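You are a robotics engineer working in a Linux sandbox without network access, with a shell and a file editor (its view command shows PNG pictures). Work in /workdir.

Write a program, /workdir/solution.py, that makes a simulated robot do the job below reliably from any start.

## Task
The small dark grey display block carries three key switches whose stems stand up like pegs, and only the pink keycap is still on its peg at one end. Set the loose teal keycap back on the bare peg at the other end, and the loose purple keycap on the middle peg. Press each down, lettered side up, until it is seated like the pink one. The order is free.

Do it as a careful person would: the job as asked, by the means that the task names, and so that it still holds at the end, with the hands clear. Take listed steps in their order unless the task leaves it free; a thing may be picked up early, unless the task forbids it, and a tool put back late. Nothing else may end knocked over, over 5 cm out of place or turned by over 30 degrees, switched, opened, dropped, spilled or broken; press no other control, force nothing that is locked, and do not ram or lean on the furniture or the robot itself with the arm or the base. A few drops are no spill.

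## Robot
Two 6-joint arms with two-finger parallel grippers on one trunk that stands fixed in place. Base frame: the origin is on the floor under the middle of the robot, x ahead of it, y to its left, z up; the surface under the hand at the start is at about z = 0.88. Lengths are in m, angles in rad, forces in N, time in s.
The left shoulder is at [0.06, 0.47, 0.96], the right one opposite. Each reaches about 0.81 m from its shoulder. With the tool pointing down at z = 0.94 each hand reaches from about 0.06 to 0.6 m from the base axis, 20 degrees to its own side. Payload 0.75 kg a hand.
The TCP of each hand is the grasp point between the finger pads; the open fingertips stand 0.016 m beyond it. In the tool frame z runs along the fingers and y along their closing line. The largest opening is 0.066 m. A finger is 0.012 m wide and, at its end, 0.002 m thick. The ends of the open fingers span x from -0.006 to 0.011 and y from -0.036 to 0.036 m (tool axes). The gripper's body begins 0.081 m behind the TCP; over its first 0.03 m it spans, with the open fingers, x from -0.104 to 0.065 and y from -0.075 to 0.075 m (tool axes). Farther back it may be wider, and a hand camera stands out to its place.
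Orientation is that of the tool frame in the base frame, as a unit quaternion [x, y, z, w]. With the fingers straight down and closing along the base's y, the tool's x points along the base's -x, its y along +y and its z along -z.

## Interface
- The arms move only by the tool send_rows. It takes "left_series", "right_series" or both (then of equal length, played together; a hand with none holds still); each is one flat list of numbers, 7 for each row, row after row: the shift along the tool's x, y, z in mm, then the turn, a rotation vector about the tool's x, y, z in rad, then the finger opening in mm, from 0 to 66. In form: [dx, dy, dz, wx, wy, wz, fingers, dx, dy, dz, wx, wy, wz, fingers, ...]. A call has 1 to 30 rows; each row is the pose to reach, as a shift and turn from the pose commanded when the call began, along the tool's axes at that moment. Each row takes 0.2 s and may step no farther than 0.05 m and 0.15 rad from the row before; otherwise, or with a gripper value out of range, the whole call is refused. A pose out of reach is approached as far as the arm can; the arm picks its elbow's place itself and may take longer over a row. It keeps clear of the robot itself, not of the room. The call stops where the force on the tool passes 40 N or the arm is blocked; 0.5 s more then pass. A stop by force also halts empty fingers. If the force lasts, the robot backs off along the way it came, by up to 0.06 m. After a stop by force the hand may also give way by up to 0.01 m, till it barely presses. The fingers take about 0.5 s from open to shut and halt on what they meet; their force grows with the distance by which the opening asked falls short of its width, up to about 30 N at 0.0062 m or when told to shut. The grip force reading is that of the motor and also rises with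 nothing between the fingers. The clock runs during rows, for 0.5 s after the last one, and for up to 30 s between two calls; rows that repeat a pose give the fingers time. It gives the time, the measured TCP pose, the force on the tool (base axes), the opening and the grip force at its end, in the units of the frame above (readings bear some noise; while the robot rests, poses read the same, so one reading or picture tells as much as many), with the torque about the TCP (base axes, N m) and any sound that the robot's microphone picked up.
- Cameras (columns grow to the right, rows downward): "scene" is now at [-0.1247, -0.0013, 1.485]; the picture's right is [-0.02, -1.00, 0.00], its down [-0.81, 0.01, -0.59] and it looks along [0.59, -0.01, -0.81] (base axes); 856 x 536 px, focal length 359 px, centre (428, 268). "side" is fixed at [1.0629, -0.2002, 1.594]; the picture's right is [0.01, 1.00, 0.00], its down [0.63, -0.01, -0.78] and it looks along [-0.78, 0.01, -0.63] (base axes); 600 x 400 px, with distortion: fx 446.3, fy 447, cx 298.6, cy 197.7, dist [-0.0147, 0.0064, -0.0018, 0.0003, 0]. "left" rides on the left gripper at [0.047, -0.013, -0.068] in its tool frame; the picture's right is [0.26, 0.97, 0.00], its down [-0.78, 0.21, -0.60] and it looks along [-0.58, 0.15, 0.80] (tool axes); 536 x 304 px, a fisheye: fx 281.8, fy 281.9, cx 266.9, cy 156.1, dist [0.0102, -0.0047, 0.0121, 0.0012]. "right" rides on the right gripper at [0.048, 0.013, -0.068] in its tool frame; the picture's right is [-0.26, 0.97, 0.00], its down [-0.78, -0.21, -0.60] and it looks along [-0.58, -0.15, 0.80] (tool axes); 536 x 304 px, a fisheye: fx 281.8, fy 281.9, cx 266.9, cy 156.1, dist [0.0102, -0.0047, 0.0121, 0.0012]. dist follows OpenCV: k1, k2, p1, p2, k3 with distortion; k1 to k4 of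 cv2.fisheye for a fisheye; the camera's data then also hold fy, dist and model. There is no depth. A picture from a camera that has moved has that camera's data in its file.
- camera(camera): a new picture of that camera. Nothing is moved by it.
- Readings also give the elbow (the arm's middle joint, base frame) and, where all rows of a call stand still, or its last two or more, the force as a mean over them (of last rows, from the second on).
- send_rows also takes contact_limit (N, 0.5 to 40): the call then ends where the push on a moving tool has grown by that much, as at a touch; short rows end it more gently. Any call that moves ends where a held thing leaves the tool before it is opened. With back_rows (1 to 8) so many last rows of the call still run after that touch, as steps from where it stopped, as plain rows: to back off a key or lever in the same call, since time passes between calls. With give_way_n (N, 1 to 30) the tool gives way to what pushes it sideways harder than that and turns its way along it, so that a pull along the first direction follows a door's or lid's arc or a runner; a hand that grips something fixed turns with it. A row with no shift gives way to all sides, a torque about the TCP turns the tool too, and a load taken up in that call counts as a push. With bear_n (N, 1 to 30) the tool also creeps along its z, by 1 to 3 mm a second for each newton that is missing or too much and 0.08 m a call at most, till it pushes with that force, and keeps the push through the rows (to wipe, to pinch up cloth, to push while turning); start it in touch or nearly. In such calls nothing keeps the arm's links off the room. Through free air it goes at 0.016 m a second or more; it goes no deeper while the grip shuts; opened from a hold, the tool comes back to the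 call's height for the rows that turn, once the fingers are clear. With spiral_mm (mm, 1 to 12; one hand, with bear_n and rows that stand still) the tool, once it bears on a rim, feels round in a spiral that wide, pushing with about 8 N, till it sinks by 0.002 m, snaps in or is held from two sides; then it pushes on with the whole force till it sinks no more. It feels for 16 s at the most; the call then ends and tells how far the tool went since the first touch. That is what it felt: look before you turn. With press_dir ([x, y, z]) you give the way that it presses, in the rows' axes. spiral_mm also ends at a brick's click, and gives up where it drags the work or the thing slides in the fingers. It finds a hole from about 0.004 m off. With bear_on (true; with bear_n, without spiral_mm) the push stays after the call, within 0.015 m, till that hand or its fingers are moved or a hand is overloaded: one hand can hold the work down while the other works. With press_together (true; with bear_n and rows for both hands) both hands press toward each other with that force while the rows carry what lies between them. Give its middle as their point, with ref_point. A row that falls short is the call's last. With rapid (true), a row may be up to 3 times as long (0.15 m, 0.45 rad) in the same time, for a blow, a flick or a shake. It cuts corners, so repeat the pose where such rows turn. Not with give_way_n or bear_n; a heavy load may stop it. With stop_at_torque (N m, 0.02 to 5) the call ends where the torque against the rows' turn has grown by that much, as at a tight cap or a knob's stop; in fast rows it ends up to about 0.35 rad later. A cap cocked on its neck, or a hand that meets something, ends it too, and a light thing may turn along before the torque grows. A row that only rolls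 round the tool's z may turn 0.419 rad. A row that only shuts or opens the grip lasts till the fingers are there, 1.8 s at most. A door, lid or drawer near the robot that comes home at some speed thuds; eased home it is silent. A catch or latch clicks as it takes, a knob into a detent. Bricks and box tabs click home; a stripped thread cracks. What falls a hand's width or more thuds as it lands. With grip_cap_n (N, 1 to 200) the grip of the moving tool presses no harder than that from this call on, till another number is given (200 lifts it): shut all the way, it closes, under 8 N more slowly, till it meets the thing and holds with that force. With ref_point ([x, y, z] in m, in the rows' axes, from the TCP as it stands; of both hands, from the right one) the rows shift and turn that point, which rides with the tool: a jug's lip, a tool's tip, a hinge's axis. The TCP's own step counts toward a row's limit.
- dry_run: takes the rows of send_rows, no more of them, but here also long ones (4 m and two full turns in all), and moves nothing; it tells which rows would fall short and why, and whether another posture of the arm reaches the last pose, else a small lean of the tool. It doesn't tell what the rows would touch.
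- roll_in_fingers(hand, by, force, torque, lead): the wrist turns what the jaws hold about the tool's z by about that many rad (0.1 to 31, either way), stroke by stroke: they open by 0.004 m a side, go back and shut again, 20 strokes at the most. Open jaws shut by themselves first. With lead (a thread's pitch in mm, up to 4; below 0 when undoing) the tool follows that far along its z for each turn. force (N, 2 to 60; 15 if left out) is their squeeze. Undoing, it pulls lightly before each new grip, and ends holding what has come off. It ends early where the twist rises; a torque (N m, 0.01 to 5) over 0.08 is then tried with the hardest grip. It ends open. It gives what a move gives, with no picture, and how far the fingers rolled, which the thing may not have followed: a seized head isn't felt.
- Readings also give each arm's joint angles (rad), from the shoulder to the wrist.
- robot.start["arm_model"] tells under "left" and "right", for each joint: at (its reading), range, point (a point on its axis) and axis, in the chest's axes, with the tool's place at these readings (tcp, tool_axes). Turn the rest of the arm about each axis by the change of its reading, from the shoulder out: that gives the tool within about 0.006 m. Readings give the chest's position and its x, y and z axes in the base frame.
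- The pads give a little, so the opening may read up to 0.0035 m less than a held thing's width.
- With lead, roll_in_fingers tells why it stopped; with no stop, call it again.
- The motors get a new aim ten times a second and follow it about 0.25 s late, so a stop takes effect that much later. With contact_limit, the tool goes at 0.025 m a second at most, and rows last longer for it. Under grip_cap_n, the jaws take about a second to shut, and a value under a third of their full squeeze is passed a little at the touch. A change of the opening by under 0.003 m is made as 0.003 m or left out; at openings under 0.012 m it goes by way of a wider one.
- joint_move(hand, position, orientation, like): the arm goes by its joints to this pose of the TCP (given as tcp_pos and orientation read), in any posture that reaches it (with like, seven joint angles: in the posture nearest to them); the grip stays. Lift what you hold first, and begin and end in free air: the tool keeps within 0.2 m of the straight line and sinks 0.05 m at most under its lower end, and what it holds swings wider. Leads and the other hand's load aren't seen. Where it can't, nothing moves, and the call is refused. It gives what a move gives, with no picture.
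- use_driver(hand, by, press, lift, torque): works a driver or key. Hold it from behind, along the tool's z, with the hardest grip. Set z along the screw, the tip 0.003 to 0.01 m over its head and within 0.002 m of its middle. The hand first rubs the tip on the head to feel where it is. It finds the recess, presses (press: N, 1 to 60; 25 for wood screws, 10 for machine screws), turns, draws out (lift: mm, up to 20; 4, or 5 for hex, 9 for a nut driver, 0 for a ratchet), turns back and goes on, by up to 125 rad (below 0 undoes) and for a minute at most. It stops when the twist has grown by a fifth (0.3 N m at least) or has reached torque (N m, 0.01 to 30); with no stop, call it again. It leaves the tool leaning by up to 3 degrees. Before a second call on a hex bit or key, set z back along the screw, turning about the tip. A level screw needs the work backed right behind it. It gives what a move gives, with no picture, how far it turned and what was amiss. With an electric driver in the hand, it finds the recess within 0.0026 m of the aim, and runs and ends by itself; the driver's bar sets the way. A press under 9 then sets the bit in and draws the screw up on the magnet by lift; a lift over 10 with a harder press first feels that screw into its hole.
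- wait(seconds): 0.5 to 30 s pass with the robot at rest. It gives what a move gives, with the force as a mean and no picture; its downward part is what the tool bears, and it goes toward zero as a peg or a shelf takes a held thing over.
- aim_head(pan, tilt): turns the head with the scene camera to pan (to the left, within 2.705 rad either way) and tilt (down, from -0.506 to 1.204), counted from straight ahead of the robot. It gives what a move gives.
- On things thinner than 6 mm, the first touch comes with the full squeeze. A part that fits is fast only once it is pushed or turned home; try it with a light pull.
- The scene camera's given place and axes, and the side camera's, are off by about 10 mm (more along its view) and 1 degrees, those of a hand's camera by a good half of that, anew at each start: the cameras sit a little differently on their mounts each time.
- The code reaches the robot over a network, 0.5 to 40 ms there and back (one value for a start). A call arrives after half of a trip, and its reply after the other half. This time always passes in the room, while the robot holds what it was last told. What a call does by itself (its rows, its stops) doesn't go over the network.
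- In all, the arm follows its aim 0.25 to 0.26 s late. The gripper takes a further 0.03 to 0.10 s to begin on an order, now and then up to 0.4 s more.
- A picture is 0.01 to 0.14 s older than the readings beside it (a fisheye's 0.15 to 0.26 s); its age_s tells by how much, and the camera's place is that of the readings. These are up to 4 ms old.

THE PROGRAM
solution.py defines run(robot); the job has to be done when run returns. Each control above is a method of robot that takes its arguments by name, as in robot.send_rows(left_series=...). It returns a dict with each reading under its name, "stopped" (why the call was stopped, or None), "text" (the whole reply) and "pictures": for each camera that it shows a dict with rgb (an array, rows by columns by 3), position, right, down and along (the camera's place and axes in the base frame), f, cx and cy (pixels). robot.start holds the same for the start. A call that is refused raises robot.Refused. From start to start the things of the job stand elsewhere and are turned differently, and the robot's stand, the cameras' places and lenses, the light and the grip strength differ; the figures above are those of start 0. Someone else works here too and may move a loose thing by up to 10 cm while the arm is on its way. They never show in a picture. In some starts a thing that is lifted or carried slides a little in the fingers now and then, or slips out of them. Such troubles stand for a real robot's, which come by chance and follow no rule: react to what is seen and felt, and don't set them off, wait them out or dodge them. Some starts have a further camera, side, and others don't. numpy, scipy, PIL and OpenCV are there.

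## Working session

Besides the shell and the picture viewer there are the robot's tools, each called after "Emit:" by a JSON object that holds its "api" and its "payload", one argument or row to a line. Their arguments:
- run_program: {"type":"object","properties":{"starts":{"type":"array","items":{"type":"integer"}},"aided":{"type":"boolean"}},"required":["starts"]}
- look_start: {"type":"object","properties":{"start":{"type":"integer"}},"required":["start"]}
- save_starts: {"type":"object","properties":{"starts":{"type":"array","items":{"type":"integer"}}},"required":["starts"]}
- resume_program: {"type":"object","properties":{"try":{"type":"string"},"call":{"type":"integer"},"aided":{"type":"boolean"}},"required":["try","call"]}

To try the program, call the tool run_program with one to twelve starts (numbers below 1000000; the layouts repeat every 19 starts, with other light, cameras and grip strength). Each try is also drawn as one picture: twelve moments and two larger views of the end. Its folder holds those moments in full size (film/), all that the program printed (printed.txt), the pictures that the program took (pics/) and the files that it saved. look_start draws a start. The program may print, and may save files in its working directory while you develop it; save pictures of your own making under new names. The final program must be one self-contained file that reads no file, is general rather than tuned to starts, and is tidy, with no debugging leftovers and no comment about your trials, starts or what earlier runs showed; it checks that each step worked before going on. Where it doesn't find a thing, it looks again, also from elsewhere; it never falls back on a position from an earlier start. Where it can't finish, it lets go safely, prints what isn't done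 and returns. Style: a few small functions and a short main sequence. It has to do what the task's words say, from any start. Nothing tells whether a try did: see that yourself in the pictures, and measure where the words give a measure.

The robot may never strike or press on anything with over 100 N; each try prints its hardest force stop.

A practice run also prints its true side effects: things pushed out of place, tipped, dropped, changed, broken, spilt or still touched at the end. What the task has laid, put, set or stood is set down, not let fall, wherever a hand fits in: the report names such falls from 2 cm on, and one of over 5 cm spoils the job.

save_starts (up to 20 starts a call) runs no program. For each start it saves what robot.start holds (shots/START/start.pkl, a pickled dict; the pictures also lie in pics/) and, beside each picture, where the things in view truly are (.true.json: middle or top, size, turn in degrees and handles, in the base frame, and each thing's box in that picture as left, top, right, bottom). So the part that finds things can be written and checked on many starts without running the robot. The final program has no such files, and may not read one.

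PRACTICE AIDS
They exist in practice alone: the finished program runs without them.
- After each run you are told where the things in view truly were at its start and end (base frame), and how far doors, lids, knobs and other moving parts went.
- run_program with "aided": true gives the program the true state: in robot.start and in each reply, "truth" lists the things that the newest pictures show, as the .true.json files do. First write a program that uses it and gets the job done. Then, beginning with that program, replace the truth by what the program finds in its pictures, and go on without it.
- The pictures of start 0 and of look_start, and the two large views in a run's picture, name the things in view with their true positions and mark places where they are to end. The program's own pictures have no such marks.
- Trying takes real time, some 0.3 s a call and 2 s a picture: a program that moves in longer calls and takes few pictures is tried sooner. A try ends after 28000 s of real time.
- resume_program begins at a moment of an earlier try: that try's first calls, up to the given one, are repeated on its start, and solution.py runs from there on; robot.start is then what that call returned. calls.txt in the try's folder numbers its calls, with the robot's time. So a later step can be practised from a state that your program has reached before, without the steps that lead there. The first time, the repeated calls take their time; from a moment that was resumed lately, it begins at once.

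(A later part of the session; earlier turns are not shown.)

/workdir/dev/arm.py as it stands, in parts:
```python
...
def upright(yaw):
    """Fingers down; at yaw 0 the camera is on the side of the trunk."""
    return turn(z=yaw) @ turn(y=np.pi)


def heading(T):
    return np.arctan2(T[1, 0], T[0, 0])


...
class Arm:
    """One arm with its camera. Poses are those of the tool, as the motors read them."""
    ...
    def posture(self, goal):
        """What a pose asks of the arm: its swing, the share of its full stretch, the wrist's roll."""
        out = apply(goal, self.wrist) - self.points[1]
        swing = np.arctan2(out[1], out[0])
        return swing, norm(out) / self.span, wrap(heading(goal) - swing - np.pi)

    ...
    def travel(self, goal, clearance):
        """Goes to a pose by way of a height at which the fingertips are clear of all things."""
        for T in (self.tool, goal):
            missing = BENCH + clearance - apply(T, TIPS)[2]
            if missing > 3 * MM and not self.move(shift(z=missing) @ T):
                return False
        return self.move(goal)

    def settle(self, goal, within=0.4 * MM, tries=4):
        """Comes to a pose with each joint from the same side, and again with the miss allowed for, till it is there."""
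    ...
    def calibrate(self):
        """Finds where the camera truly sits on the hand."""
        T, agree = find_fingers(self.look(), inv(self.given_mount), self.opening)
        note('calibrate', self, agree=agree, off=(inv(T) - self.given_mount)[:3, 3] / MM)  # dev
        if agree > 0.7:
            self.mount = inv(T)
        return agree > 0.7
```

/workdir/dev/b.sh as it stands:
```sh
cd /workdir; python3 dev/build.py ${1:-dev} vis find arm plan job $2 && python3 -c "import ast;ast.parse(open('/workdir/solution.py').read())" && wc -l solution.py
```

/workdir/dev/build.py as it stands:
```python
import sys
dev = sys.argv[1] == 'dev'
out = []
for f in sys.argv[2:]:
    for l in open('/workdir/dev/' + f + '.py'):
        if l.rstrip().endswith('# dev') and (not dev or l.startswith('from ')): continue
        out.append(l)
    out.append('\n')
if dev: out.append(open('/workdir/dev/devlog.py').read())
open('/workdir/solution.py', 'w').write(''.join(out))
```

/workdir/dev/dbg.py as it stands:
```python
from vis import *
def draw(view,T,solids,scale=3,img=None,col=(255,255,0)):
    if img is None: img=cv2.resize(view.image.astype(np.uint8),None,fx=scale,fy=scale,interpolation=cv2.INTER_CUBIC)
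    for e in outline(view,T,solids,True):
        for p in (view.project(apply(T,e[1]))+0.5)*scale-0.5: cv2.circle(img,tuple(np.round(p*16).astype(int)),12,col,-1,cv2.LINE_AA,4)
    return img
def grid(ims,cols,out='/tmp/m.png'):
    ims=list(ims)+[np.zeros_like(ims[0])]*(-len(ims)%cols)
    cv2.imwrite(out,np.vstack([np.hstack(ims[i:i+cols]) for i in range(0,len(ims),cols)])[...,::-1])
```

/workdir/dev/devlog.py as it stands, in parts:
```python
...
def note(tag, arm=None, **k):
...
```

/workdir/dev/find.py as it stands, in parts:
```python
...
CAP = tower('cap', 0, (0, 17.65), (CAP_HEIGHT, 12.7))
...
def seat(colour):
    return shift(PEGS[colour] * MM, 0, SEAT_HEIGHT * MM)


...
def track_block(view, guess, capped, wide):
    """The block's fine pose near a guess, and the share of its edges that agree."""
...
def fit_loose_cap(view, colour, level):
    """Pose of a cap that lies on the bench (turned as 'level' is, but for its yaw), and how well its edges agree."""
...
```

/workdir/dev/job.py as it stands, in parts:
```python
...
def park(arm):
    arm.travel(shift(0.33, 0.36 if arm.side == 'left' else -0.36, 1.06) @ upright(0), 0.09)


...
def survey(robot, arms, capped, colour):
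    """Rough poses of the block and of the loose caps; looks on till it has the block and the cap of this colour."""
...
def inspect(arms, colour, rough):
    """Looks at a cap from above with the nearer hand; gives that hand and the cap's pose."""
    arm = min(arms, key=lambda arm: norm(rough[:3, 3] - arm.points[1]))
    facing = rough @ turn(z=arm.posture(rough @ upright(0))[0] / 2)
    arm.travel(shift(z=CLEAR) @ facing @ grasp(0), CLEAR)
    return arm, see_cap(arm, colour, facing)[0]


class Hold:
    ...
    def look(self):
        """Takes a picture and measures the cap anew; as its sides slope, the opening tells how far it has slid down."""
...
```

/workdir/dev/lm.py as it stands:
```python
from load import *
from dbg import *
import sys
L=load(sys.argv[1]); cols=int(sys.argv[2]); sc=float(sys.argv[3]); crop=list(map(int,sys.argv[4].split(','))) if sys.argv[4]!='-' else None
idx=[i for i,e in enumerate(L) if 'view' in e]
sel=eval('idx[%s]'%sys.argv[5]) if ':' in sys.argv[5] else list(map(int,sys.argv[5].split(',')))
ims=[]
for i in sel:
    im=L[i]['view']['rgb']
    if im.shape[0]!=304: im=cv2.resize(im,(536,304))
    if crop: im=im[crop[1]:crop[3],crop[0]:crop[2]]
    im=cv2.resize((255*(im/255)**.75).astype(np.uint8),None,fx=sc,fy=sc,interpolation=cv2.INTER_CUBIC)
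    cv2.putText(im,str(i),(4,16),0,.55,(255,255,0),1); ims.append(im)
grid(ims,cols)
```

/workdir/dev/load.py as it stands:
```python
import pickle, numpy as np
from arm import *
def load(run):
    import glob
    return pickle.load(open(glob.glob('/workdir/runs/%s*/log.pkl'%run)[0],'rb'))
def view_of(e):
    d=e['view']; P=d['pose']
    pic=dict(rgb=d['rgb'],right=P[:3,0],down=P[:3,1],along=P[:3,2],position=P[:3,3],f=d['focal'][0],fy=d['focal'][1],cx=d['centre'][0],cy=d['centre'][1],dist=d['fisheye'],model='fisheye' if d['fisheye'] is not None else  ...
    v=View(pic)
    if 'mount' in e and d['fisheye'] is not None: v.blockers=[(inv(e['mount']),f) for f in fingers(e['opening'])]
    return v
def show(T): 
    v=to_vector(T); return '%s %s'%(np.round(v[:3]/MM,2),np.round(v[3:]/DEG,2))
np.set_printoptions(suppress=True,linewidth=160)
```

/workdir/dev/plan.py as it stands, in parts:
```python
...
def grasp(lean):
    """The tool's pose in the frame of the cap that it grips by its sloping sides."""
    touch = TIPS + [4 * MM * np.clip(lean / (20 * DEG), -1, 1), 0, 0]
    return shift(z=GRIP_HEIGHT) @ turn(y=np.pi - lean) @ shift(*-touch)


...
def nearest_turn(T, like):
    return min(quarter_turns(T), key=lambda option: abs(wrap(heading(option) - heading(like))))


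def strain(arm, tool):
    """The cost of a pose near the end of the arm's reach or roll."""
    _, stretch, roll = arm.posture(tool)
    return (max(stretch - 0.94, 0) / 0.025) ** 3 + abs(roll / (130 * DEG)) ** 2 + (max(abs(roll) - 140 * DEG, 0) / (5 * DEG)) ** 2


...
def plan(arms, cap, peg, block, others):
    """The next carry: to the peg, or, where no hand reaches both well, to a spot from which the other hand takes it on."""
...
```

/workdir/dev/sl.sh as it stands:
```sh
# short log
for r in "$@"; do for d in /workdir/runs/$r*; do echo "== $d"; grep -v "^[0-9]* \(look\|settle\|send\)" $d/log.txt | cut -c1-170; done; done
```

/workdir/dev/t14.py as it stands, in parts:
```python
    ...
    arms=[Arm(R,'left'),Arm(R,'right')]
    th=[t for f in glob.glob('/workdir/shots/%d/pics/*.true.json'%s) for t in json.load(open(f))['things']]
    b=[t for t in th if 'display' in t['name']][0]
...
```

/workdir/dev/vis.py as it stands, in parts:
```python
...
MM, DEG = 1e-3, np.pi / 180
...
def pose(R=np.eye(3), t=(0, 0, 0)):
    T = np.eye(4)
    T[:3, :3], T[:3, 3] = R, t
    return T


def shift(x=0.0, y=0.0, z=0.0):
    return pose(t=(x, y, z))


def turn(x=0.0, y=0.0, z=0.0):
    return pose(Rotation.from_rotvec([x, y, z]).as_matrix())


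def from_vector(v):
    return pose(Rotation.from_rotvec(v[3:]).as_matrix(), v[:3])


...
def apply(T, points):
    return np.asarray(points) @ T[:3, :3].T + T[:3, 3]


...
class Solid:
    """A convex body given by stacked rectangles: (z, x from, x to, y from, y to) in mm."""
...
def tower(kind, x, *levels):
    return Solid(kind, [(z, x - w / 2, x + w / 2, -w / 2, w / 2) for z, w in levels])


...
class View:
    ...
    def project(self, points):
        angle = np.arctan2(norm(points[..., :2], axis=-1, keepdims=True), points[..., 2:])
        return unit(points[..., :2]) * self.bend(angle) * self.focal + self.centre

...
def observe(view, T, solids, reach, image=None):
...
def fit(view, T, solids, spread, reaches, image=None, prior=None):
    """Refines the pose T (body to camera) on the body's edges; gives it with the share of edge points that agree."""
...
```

View /tmp/m.png

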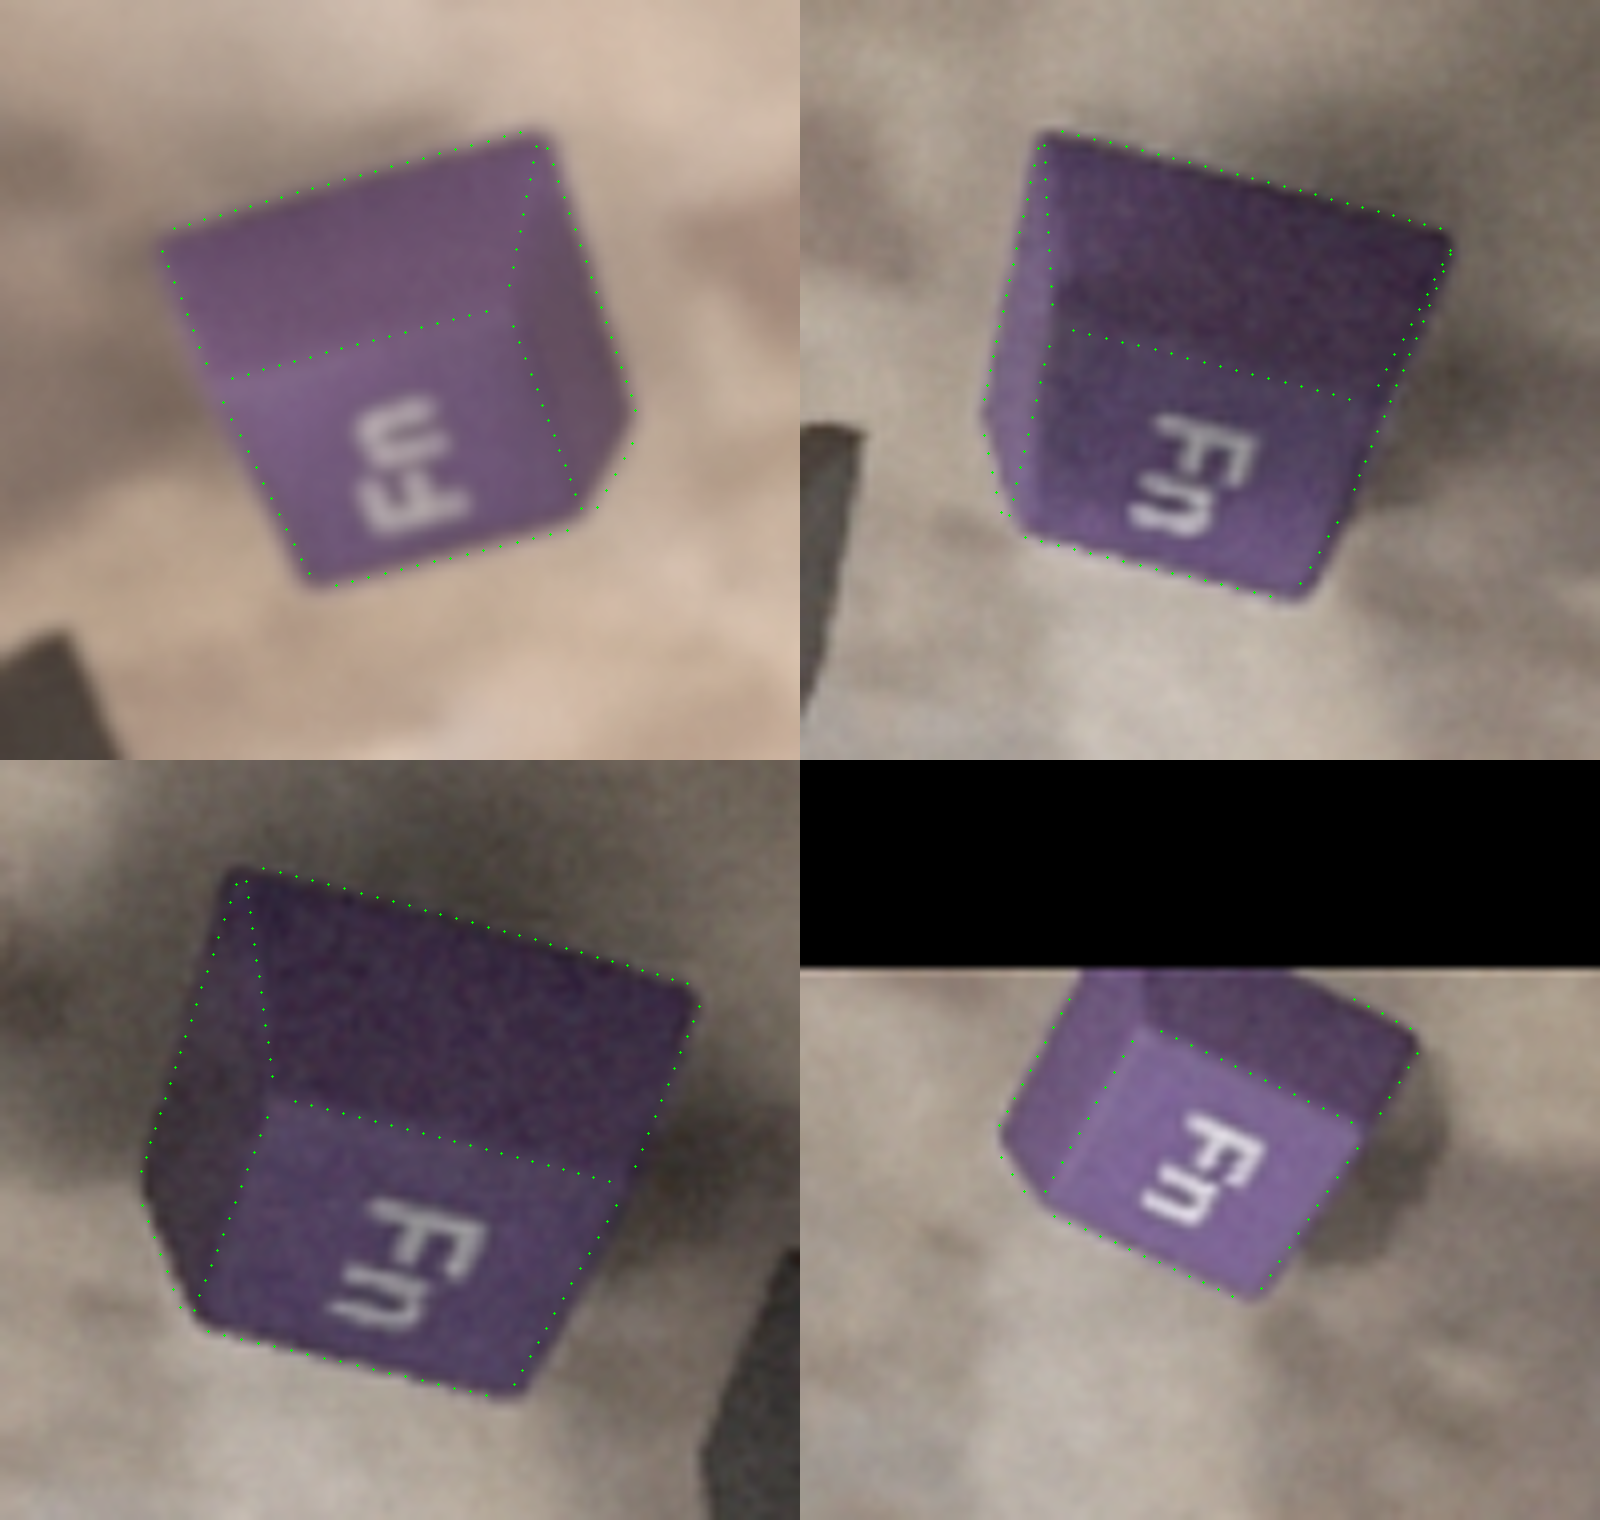

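```bash
cd /workdir/dev && cat > geom3.py <<'E'
from load import *
from dbg import *
from scipy.optimize import least_squares
import plan
names='bx by tx0 tx1 ty0 ty1 H0 H1'.split()
g0=np.array([17.65,17.65,-6.35,6.35,-6.35,6.35,8.85,8.85])
def model(g):
    bx,by,a,b,c,d,H0,H1=g
    s=Solid('cap',[(0,-bx/2,bx/2,-by/2,by/2),((H0+H1)/2,a,b,c,d)])
    s.corners[4:,2]=np.array([H1,H0,H0,H1])*MM
    return [s]
views=[];Ts=[];tags=[]
for run in ('014_start1','014_start0','014_start3','012_start1','012_start0','012_start3'):
    L=load(run); n=0
    for i,e in enumerate(L):
        if e['tag']=='cap' and e['agree']>.6 and (run[:3]=='014' or n<4):
            n+=1
            v=view_of(L[i-1]); T=plan.nearest_turn(e['T'],np.eye(4))
            if abs(heading(T))>12*DEG: continue
            views.append(v);Ts.append(inv(v.pose)@T);tags.append((run,i,round(heading(e['tool']@inv(upright(0)))/DEG)))
print(len(views))
g=g0.copy(); sc=np.array([1e-3]*3+[.01]*3); T0=list(Ts)
W=np.array([3. if abs(t[2])>45 else 1 for t in tags])
for reach in (2.5,2,2,1.5):
    Ms=[observe(v,T,model(g),reach) for v,T in zip(views,Ts)]
    def res(x):
        s=model(g+x[:len(g)])[0]; out=[]; c,E=s.corners,np.array(s.edges)
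        for i,(v,T,(_,u,n,wt,k,e,t)) in enumerate(zip(views,Ts,Ms)):
            P=c[E[e,0]]*(1-t[:,None])+c[E[e,1]]*t[:,None]
            out.append(np.sum((v.project(apply(T@from_vector(x[len(g)+6*i:][:6]*sc),P))-u)*n,1)*np.sqrt(wt*W[i]))
        return np.r_[np.concatenate(out),(g+x[:len(g)]-g0)*np.r_[[0.3]*8],3*((g+x[:len(g)])[:2].mean()-17.65)]
    r=least_squares(res,np.zeros(len(g)+6*len(views)),loss='cauchy',f_scale=.5,max_nfev=8)
    Ts=[T@from_vector(r.x[len(g)+6*i:][:6]*sc) for i,T in enumerate(Ts)]
    g=g+r.x[:len(g)]
    print(reach,dict(zip(names,np.round(g,2).tolist())),np.median(np.abs(r.fun)))
for v,T,t,Tz in zip(views,Ts,tags,T0):
    print(t,fit(v,Tz,[CAP],[.01]*3+[.05]*3,(1.5,))[1].round(2),fit(v,T,model(g),[.01]*3+[.05]*3,(1.5,))[1].round(2),show(inv(Tz)@T))
E
python3 geom3.py
```

```text
34
2.5 {'bx': 17.54, 'by': 17.89, 'tx0': -5.5, 'tx1': 7.24, 'ty0': -6.35, 'ty1': 6.45, 'H0': 8.42, 'H1': 8.4} 0.14185423138213205
2 {'bx': 17.46, 'by': 17.91, 'tx0': -5.63, 'tx1': 7.27, 'ty0': -6.53, 'ty1': 6.57, 'H0': 8.06, 'H1': 8.36} 0.17339538577880992
2 {'bx': 17.45, 'by': 17.85, 'tx0': -5.69, 'tx1': 7.24, 'ty0': -6.49, 'ty1': 6.5, 'H0': 8.14, 'H1': 8.29} 0.1599069165403071
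1.5 {'bx': 17.44, 'by': 17.87, 'tx0': -5.66, 'tx1': 7.27, 'ty0': -6.52, 'ty1': 6.51, 'H0': 8.16, 'H1': 8.3} 0.15788938767653907
('014_start1', 9, -22) 0.96 0.95 [ 0.75 -0.24 -2.31] [ 0.87 -1.14  0.26]
('014_start1', 15, 1) 0.95 0.94 [ 0.44  0.17 -2.03] [-0.47 -2.2  -0.19]
('014_start1', 26, 1) 0.92 0.94 [ 0.41  0.19 -1.51] [-0.62 -2.04 -0.25]
('014_start1', 31, 1) 0.96 0.98 [ 0.41  0.22 -1.41] [-0.35 -1.64 -0.22]
('014_start1', 94, 26) 0.89 0.91 [ 0.79 -0.17 -2.49] [-0.17 -1.48  0.15]
('014_start1', 100, 91) 0.91 0.91 [-0.15  0.08 -0.16] [-1.79 -2.27 -0.44]
('014_start1', 109, 90) 0.69 0.89 [-0.33 -0.78  1.12] [-2.5  -3.03 -1.68]
('014_start0', 9, -16) 0.93 0.97 [ 0.16 -0.08 -1.97] [ 1.72 -2.55  0.12]
('014_start0', 15, -5) 0.91 0.93 [ 0.61  0.02 -1.67] [-0.01 -1.46  0.04]
('014_start0', 26, -6) 0.91 0.92 [ 0.5   0.1  -1.22] [-0.3  -0.42 -0.08]
('014_start0', 31, -6) 0.98 0.97 [ 0.37  0.13 -0.83] [-0.53  0.08 -0.11]
('014_start0', 42, -6) 0.94 0.95 [ 0.37  0.15 -0.84] [-0.87  0.13 -0.23]
('014_start0', 53, -6) 0.94 0.94 [ 0.33  0.14 -0.71] [-0.8   0.28 -0.19]
('014_start0', 58, -7) 0.95 0.95 [ 0.31  0.15 -0.73] [-0.86  0.3  -0.3 ]
('014_start0', 154, 25) 0.95 0.96 [-0.11  0.13 -1.6 ] [-0.41 -0.02 -0.23]
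('014_start0', 161, -86) 0.94 1.0 [-0.12 -0.09 -0.23] [ 2.82 -3.11  1.75]
('014_start0', 168, -95) 0.68 0.86 [-0.15  0.87  1.19] [ 0.4  -1.84  1.37]
('014_start0', 179, -95) 0.71 0.83 [-0.53  1.13  1.41] [ 1.53 -1.58  1.7 ]
('014_start3', 9, -22) 0.94 0.91 [ 0.7   0.35 -2.78] [ 0.32 -1.79  0.18]
('014_start3', 14, -4) 0.93 0.92 [ 0.44  0.25 -2.18] [-0.38 -2.44 -0.34]
('014_start3', 25, -4) 0.88 0.89 [ 0.43  0.31 -1.52] [-0.69 -2.41 -0.19]
('014_start3', 30, -3) 0.9 0.9 [ 0.37  0.23 -1.36] [-1.57 -1.67 -0.39]
('012_start1', 9, -22) 0.95 0.95 [ 0.76 -0.26 -2.31] [ 0.79 -1.2   0.28]
('012_start1', 15, 1) 0.95 0.95 [ 0.48  0.21 -2.22] [-0.42 -2.09 -0.1 ]
('012_start1', 24, 1) 0.95 0.95 [ 0.39  0.21 -1.58] [-0.45 -1.9  -0.14]
('012_start1', 29, 1) 0.95 0.96 [ 0.4   0.22 -1.43] [-0.37 -1.49 -0.04]
('012_start0', 9, -16) 0.97 0.98 [ 0.11 -0.05 -1.62] [ 1.66 -2.66  0.17]
('012_start0', 15, -5) 0.92 0.94 [ 0.62  0.02 -1.63] [-0.07 -1.48  0.01]
('012_start0', 26, -6) 0.89 0.9 [ 0.51  0.1  -1.21] [-0.38 -0.64 -0.13]
('012_start0', 31, -6) 0.95 0.95 [ 0.4   0.13 -0.86] [-0.52  0.02 -0.17]
('012_start3', 9, -22) 0.85 0.84 [ 0.65  0.29 -2.67] [ 0.23 -1.76  0.06]
('012_start3', 14, -3) 0.94 0.93 [ 0.47  0.26 -2.28] [-0.49 -2.23 -0.22]
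('012_start3', 21, -3) 0.91 0.91 [ 0.46  0.3  -1.7 ] [-0.79 -2.04 -0.3 ]
('012_start3', 30, -3) 0.84 0.91 [ 0.34  0.25 -1.21] [-1.77 -2.01 -0.67]
```

```bash
cd /workdir/dev && cat > x7.py <<'E'
def run(robot):
    arms=[Arm(robot,'left'),Arm(robot,'right')]
    for arm in arms: park(arm); arm.calibrate()
    block,caps=survey(robot,arms,{'pink'},'teal')
    for arm,colour in zip(arms,('teal','purple')):
        _,cap=inspect(arms,colour,caps[colour])
        cap=nearest_turn(cap,np.eye(4))
        for yaw in np.arange(-180,180,45)*DEG:
            for h in (14,3):
                T=shift(z=h*MM)@cap@turn(z=yaw)@grasp(0)
                if strain(arm,T)>4: continue
                arm.travel(shift(z=6*MM)@T,25*MM); arm.settle(T,2*MM,1)
                v=arm.look(); note('shot',arm,what=colour,T=cap)
        b=block; arm.travel(shift(z=30*MM)@block@seat('purple')@turn(z=-heading(block)+arm.posture(block@upright(0))[0]/2)@grasp(0),0.07)
        b,a=track_block(arm.look(),block,{'pink'},True); note('blk',agree=a)
        for yaw in np.arange(-180,180,45)*DEG:
            for peg in ('purple','pink'):
                T=shift(z=15*MM)@b@seat(peg)@turn(z=yaw)@grasp(0)
                if strain(arm,T)>4: continue
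                arm.travel(shift(z=6*MM)@T,55*MM); arm.settle(T,2*MM,1)
                v=arm.look(); note('shot',arm,what='block',T=b)
        park(arm)
E
sh b.sh dev x7
```

```text
939 solution.py
```

Emit:
{"api": "run_program", "payload": {
  "starts": [1]
}}

```text
start 1: the program ran to its end; ended at 263 s after 205 calls; force stops 0; side effects: none; picture: runs/017_start1/film.png
truly, at the start (base frame, m): keycap display block middle [0.319, 0.061, 0.893], turned -79.0 degrees; keycap middle [0.325, 0.03, 0.911], turned -79.0 degrees; keycap middle [0.38, -0.07, 0.884], turned -90.0 degrees; keycap middle [0.4, 0.15, 0.884], turned -90.0 degrees; divider strip middle [0.65, 0.193, 0.881], turned -91.0 degrees; red test key middle [0.55, -0.386, 0.915], slid to -0.0 (shut 0.0, open 0.004)
truly, at the end (base frame, m): keycap display block middle [0.319, 0.061, 0.893], turned -79.0 degrees; red test key middle [0.55, -0.386, 0.915], slid to -0.0 (shut 0.0, open 0.004); yellow test key middle [0.55, -0.41, 0.915], slid to -0.0 (shut 0.0, open 0.004); green test key middle [0.55, -0.434, 0.915], slid to -0.0 (shut 0.0, open 0.004); blue test key middle [0.55, -0.458, 0.915], slid to -0.0 (shut 0.0, open 0.004); keycap middle [0.4, 0.15, 0.884], turned -90.0 degrees; key tester middle [0.58, -0.43, 0.894], turned -90.0 degrees; key tester switch middle [0.598, -0.474, 0.908], turned to 9.0 degrees (shut 9.0, open -9.0); red-stem key switch middle [0.547, -0.565, 0.892], turned -66.0 degrees; keycap middle [0.38, -0.07, 0.884], turned -90.0 degrees; aluminium offcut middle [0.502, 0.615, 0.881], turned -26.0 degrees; keycap middle [0.325, 0.03, 0.911], turned -79.0 degrees; red-stem key switch middle [0.584, -0.562, 0.892], turned -91.0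 degrees; five-light frame plate middle [0.664, 0.39, 0.882], turned -91.0 degrees; switch tray middle [0.565, -0.6, 0.889], turned -88.0 degrees; divider strip middle [0.65, 0.193, 0.881], turned -91.0 degrees
truly, parts that move: red test key slides from 0 (shut) to 4 (open) mm: -0 at the start, -0 to -0 on the way, -0 at the end; blue test key slides from 0 (shut) to 4 (open) mm: -0 at the start, -0 to -0 on the way, -0 at the end; yellow test key slides from 0 (shut) to 4 (open) mm: -0 at the start, -0 to -0 on the way, -0 at the end; green test key slides from 0 (shut) to 4 (open) mm: -0 at the start, -0 to -0 on the way, -0 at the end; key tester switch turns from 9 (shut) to -9 (open) degrees: 9 at the start, 9 to 9 on the way, 9 at the end
```

```bash
cd /workdir/dev && sh sl.sh 017_start1 | grep -v shot;  sh sl.sh 017_start1 | grep -c shot; python3 lm.py 017_start1 8 0.9 130,0,400,200 "3:"
```

```text
== /workdir/runs/017_start1
2 calibrate {agree: 1.0, off: [-6.05, -0.09, 5.06]}
5 calibrate {agree: 1.0, off: [-1.93, 2.72, 1.05]}
6 survey {block: [0.31, 0.07, 0.88, 0.0, 0.0, -1.36], caps: {purple: [0.37, -0.057], teal: [0.385, 0.16]}}
9 cap {agree: 0.96, v: [402.56, 153.89, 879.62, 2.22, 0.22, 0.59]}
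104 blk {agree: 0.93}
192 cap {agree: 0.92, v: [379.1, -70.47, 880.28, -0.05, 0.78, 0.58]}
287 blk {agree: 0.8}
40
```

View /tmp/m.png

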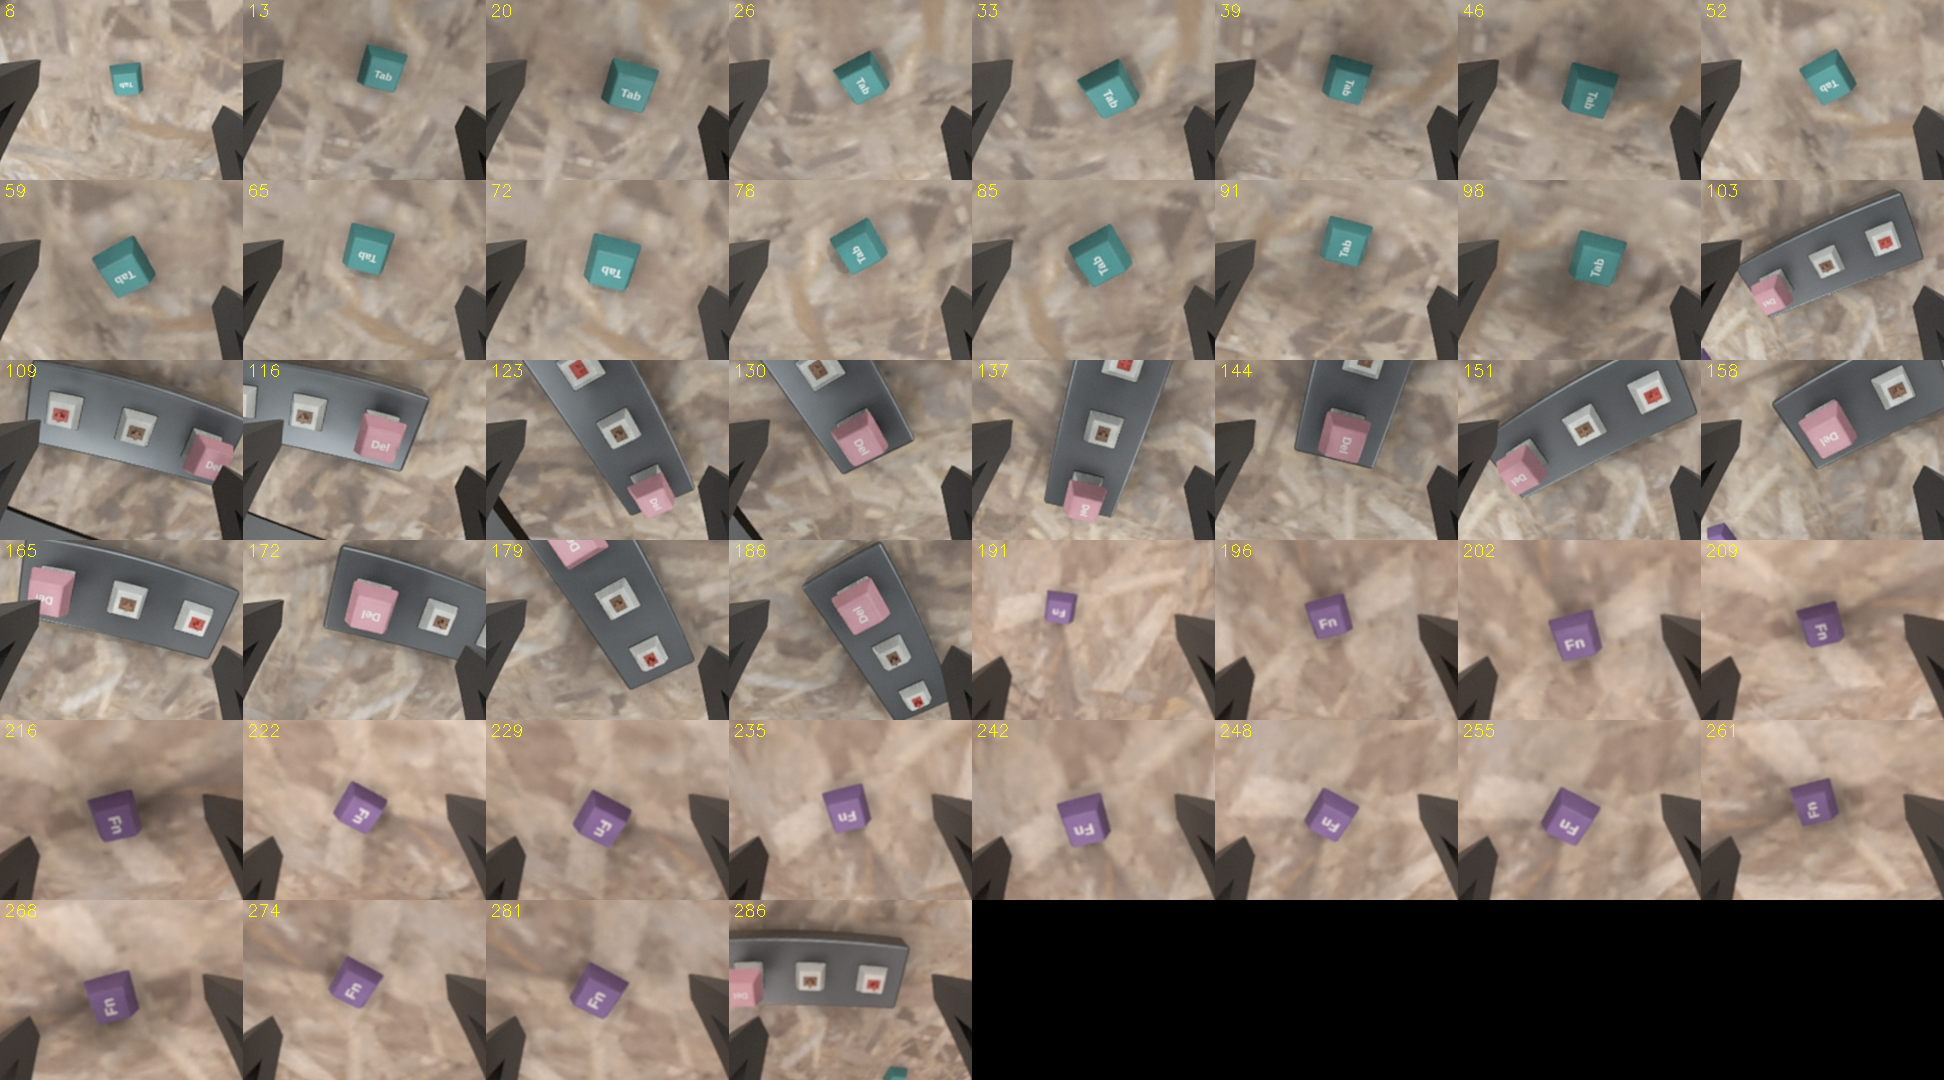

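```bash
cd /workdir/dev && cat > geom4.py <<'E'
from load import *
from dbg import *
from scipy.optimize import least_squares
from scipy.sparse import lil_matrix
import plan,json,glob,pickle
d=[]
for s in range(19):
    for f in glob.glob('/workdir/shots/%d/pics/*.true.json'%s):
        th=json.load(open(f))['things']; b=[t for t in th if t['name']=='keycap display block']; p=[t for t in th if t['name']=='keycap' and t['centre'][2]>.9]
        if b and p:
            a=b[0]['yaw']*DEG; v=np.subtract(p[0]['centre'],b[0]['centre'])[:2]*1000; d.append([v@[np.cos(a),np.sin(a)],v@[-np.sin(a),np.cos(a)]]); break
print('pitch',np.mean(d,0),np.std(d,0)/len(d)**.5)
G=dict(bx=17.5,by=17.9,tx0=-5.66,tx1=7.27,ty=13.,H0=8.3,H1=8.3,cz=26.9,H=15.4,bw=39.2,bl=99.2,h0=16.85,hx=14.9,hy0=-7.45,hy1=7.45,h1=22.5,ux=10.7,uy0=-5.35,uy1=5.35)
names=list(G); g0=np.array(list(G.values()))
def model(g,what):
    bx,by,a,b,ty,H0,H1,cz,H,bw,bl,h0,hx,hy0,hy1,h1,ux,uy0,uy1=g
    if what!='block':
        s=Solid('cap',[(0,-bx/2,bx/2,-by/2,by/2),((H0+H1)/2,a,b,-ty/2,ty/2)]); s.corners[4:,2]=np.array([H1,H0,H0,H1])*MM
        return [s]
    s=Solid('cap',[(cz,32-by/2,32+by/2,-bx/2,bx/2),(cz+(H0+H1)/2,32-ty/2,32+ty/2,a,b)]); s.corners[4:,2]=(cz+np.array([H1,H1,H0,H0]))*MM
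    return [Solid('block',[(0,-bl/2,bl/2,-bw/2,bw/2),(H,-bl/2,bl/2,-bw/2,bw/2)])]+[Solid('housing',[(h0,x-hx/2,x+hx/2,hy0,hy1),(h1,x-ux/2,x+ux/2,uy0,uy1)]) for x in(-32,0,32)]+[s]+[tower('stem',x,(22.5,6),(26.2,4)) for x in (-32,0)]
views=[];Ts=[];what=[];tags=[]
L=load('017_start1')
for i,e in enumerate(L):
    if e['tag']=='shot':
        v=view_of(L[i-1])
        if e['what']=='block': T,a=track_block(v,e['T'],{'pink'},True)
        else:
            T,a=fit_loose_cap(v,e['what'],e['T']); T=plan.nearest_turn(T,np.eye(4))
        T,b=fit(v,inv(v.pose)@T,model(g0,e['what']),[.01]*3+[.05]*3,(3,2,1.5))
        tags.append((i-1,e['what'],round(heading(e['tool']@inv(upright(0)))/DEG),round(a,2)))
        views.append(v);Ts.append(T);what.append(e['what'])
g=g0.copy(); sc=np.array([1e-3]*3+[.01]*3); n=len(g)
for reach in (2,2,1.5,1.5):
    Ms=[observe(v,T,model(g,w),reach) for v,T,w in zip(views,Ts,what)]
    def res(x):
        S={w:model(g+x[:n],w) for w in set(what)}; out=[]
        C={w:[(s.corners,np.array(s.edges)) for s in S[w]] for w in S}
        for i,(v,T,w,(_,u,nn,wt,k,e,t)) in enumerate(zip(views,Ts,what,Ms)):
            P=np.zeros((len(k),3))
            for kk in set(k):
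                c,E=C[w][kk]; m=k==kk; P[m]=c[E[e[m],0]]*(1-t[m,None])+c[E[e[m],1]]*t[m,None]
            out.append(np.sum((v.project(apply(T@from_vector(x[n+6*i:][:6]*sc),P))-u)*nn,1)*np.sqrt(wt))
        return np.r_[np.concatenate(out),(g+x[:n]-g0)*np.where(np.array(names)=='H',10,.3)]
    m=sum(len(M[0]) for M in Ms); sp=lil_matrix((m+n,n+6*len(views))); sp[:,:n]=1; o=0
    for i,M in enumerate(Ms): sp[o:o+len(M[0]),n+6*i:n+6*i+6]=1; o+=len(M[0])
    from scipy.optimize._numdiff import approx_derivative
    r=least_squares(res,np.zeros(n+6*len(views)),jac=lambda x:approx_derivative(res,x,method='2-point',abs_step=1e-4,sparsity=sp).toarray(),loss='cauchy',f_scale=.4,max_nfev=15)
    Ts=[T@from_vector(r.x[n+6*i:][:6]*sc) for i,T in enumerate(Ts)]
    g=g+r.x[:n]
    print(reach,dict(zip(names,np.round(g,2).tolist())),np.median(np.abs(r.fun)))
pickle.dump((g,Ts,tags),open('/tmp/g4.pkl','wb'))
for v,T,w,t in zip(views,Ts,what,tags):
    print(t,fit(v,T,model(g,w),[.01]*3+[.05]*3,(1.5,))[1].round(2),show(v.pose@T))
sel=[i for i,t in enumerate(tags) if t[0] in (116,144,172,186)]
grid([draw(views[i],Ts[i],model(g,what[i]),5)[:800,5*160:5*370] for i in sel],2)
E
python3 geom4.py
```

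```text
pitch [32.04167889 -0.11031848] [0.06780663 0.062151  ]
2 {'bx': 17.72, 'by': 17.69, 'tx0': -5.73, 'tx1': 7.13, 'ty': 12.93, 'H0': 8.2, 'H1': 8.14, 'cz': 27.58, 'H': 15.4, 'bw': 39.22, 'bl': 99.08, 'h0': 17.42, 'hx': 14.89, 'hy0': -7.47, 'hy1': 7.51, 'h1': 22.91, 'ux': 10.61, 'uy0': -5.26, 'uy1': 5.41} 0.12080386082509255
2 {'bx': 17.73, 'by': 17.68, 'tx0': -5.75, 'tx1': 7.1, 'ty': 12.94, 'H0': 8.19, 'H1': 8.13, 'cz': 27.63, 'H': 15.4, 'bw': 39.24, 'bl': 99.09, 'h0': 17.45, 'hx': 14.89, 'hy0': -7.47, 'hy1': 7.5, 'h1': 22.91, 'ux': 10.59, 'uy0': -5.26, 'uy1': 5.35} 0.12087273271267973
1.5 {'bx': 17.71, 'by': 17.67, 'tx0': -5.76, 'tx1': 7.09, 'ty': 12.93, 'H0': 8.15, 'H1': 8.11, 'cz': 27.72, 'H': 15.4, 'bw': 39.27, 'bl': 99.15, 'h0': 17.5, 'hx': 14.9, 'hy0': -7.48, 'hy1': 7.5, 'h1': 22.94, 'ux': 10.59, 'uy0': -5.27, 'uy1': 5.32} 0.11934202777405656
1.5 {'bx': 17.71, 'by': 17.68, 'tx0': -5.77, 'tx1': 7.08, 'ty': 12.93, 'H0': 8.15, 'H1': 8.11, 'cz': 27.78, 'H': 15.4, 'bw': 39.32, 'bl': 99.22, 'h0': 17.56, 'hx': 14.9, 'hy0': -7.49, 'hy1': 7.49, 'h1': 23.01, 'ux': 10.59, 'uy0': -5.28, 'uy1': 5.32} 0.11905538873449871
(13, 'teal', -180, np.float64(0.93)) 0.68 [403.83 150.73 878.76] [ 3.88 12.42 -0.5 ]
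(20, 'teal', -179, np.float64(0.78)) 0.92 [403.59 150.2  879.29] [ 3.3  -1.25  0.46]
(26, 'teal', -134, np.float64(0.98)) 0.98 [404.   151.52 878.96] [ 3.73 -2.55  0.61]
(33, 'teal', -135, np.float64(0.97)) 0.96 [403.58 151.03 878.86] [ 3.71 -2.4   0.5 ]
(39, 'teal', -89, np.float64(0.91)) 0.9 [403.6  152.31 878.91] [ 3.23 -1.07  0.56]
(46, 'teal', -89, np.float64(0.85)) 0.91 [402.97 151.5  879.28] [ 2.77 -1.36  0.38]
(52, 'teal', -44, np.float64(0.98)) 0.95 [402.27 152.17 879.05] [ 3.3  -1.43  0.57]
(59, 'teal', -44, np.float64(0.94)) 0.96 [402.07 151.78 879.18] [ 3.13 -1.38  0.45]
(65, 'teal', 1, np.float64(0.93)) 0.92 [401.61 151.56 878.57] [ 1.89 -1.05  0.53]
(72, 'teal', 1, np.float64(0.94)) 0.92 [401.5  151.15 878.68] [ 1.7  -1.02  0.42]
(78, 'teal', 45, np.float64(0.95)) 0.98 [401.96 150.65 878.73] [ 1.32 -1.22  0.76]
(85, 'teal', 45, np.float64(0.93)) 0.96 [401.53 150.18 878.58] [ 1.38 -1.15  0.6 ]
(91, 'teal', 91, np.float64(0.91)) 0.94 [402.55 150.02 878.3 ] [ 1.8  -1.25  0.83]
(98, 'teal', 90, np.float64(0.86)) 0.9 [402.02 149.39 878.67] [ 2.26 -2.76  0.08]
(109, 'block', -168, np.float64(0.86)) 0.9 [325.25  62.25 877.7 ] [  3.41  -0.83 -78.39]
(116, 'block', -168, np.float64(0.79)) 0.94 [324.59  61.87 878.71] [  3.51  -0.64 -78.19]
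(123, 'block', -123, np.float64(0.84)) 0.94 [324.95  63.69 878.02] [  3.88  -0.55 -78.44]
(130, 'block', -123, np.float64(0.83)) 0.93 [324.2   62.98 878.88] [  3.82  -0.87 -78.21]
(137, 'block', -78, np.float64(0.87)) 0.92 [323.99  63.98 878.1 ] [  3.44  -0.09 -78.39]
(144, 'block', -78, np.float64(0.81)) 0.96 [322.9   63.59 878.64] [  3.27  -0.24 -78.11]
(151, 'block', -33, np.float64(0.91)) 0.93 [322.95  63.4  877.74] [  3.3   -0.11 -78.32]
(158, 'block', -33, np.float64(0.87)) 0.91 [321.73  63.01 878.72] [  3.3   -0.15 -78.11]
(165, 'block', 12, np.float64(0.89)) 0.95 [322.03  62.51 877.76] [  2.96  -0.23 -78.34]
(172, 'block', 12, np.float64(0.92)) 0.94 [320.86  61.99 878.29] [  2.87  -0.18 -78.17]
(179, 'block', 57, np.float64(0.94)) 0.97 [322.33  61.27 877.82] [  2.45  -0.28 -78.35]
(186, 'block', 57, np.float64(0.84)) 0.94 [321.87  60.91 878.06] [  2.55  -0.5  -78.18]
(196, 'purple', -179, np.float64(0.88)) 0.95 [378.35 -71.91 880.18] [-0.96  1.35  0.78]
(202, 'purple', -180, np.float64(0.89)) 0.94 [378.15 -72.07 880.42] [-1.29  1.36  0.79]
(209, 'purple', -89, np.float64(0.84)) 0.87 [379.37 -72.38 878.88] [-0.32  0.73  0.74]
(216, 'purple', -89, np.float64(0.83)) 0.89 [379.8  -72.33 879.46] [-0.51 -0.54  1.01]
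(222, 'purple', -44, np.float64(0.89)) 0.97 [380.01 -71.7  879.56] [-0.14 -0.54  0.6 ]
(229, 'purple', -45, np.float64(0.83)) 0.92 [379.91 -71.52 879.38] [ 0.09 -0.14  0.64]
(235, 'purple', 1, np.float64(0.92)) 0.92 [379.99 -70.71 879.51] [ 0.43 -0.68  0.68]
(242, 'purple', 1, np.float64(0.92)) 0.92 [379.94 -70.94 879.6 ] [ 0.02 -0.68  0.7 ]
(248, 'purple', 46, np.float64(0.97)) 0.92 [379.16 -70.27 879.72] [-0.75 -0.89  0.84]
(255, 'purple', 46, np.float64(0.96)) 0.92 [379.29 -70.25 879.78] [-0.55 -1.2   0.64]
(261, 'purple', 91, np.float64(0.86)) 0.88 [378.35 -70.72 879.84] [0.53 0.01 0.56]
(268, 'purple', 91, np.float64(0.77)) 0.9 [378.61 -70.6  879.79] [0.36 1.14 0.56]
(274, 'purple', 136, np.float64(0.91)) 0.94 [377.92 -71.15 879.29] [-0.61 -0.77  0.49]
(281, 'purple', 136, np.float64(0.93)) 0.93 [378.04 -71.13 879.43] [-0.76 -0.46  0.59]
```

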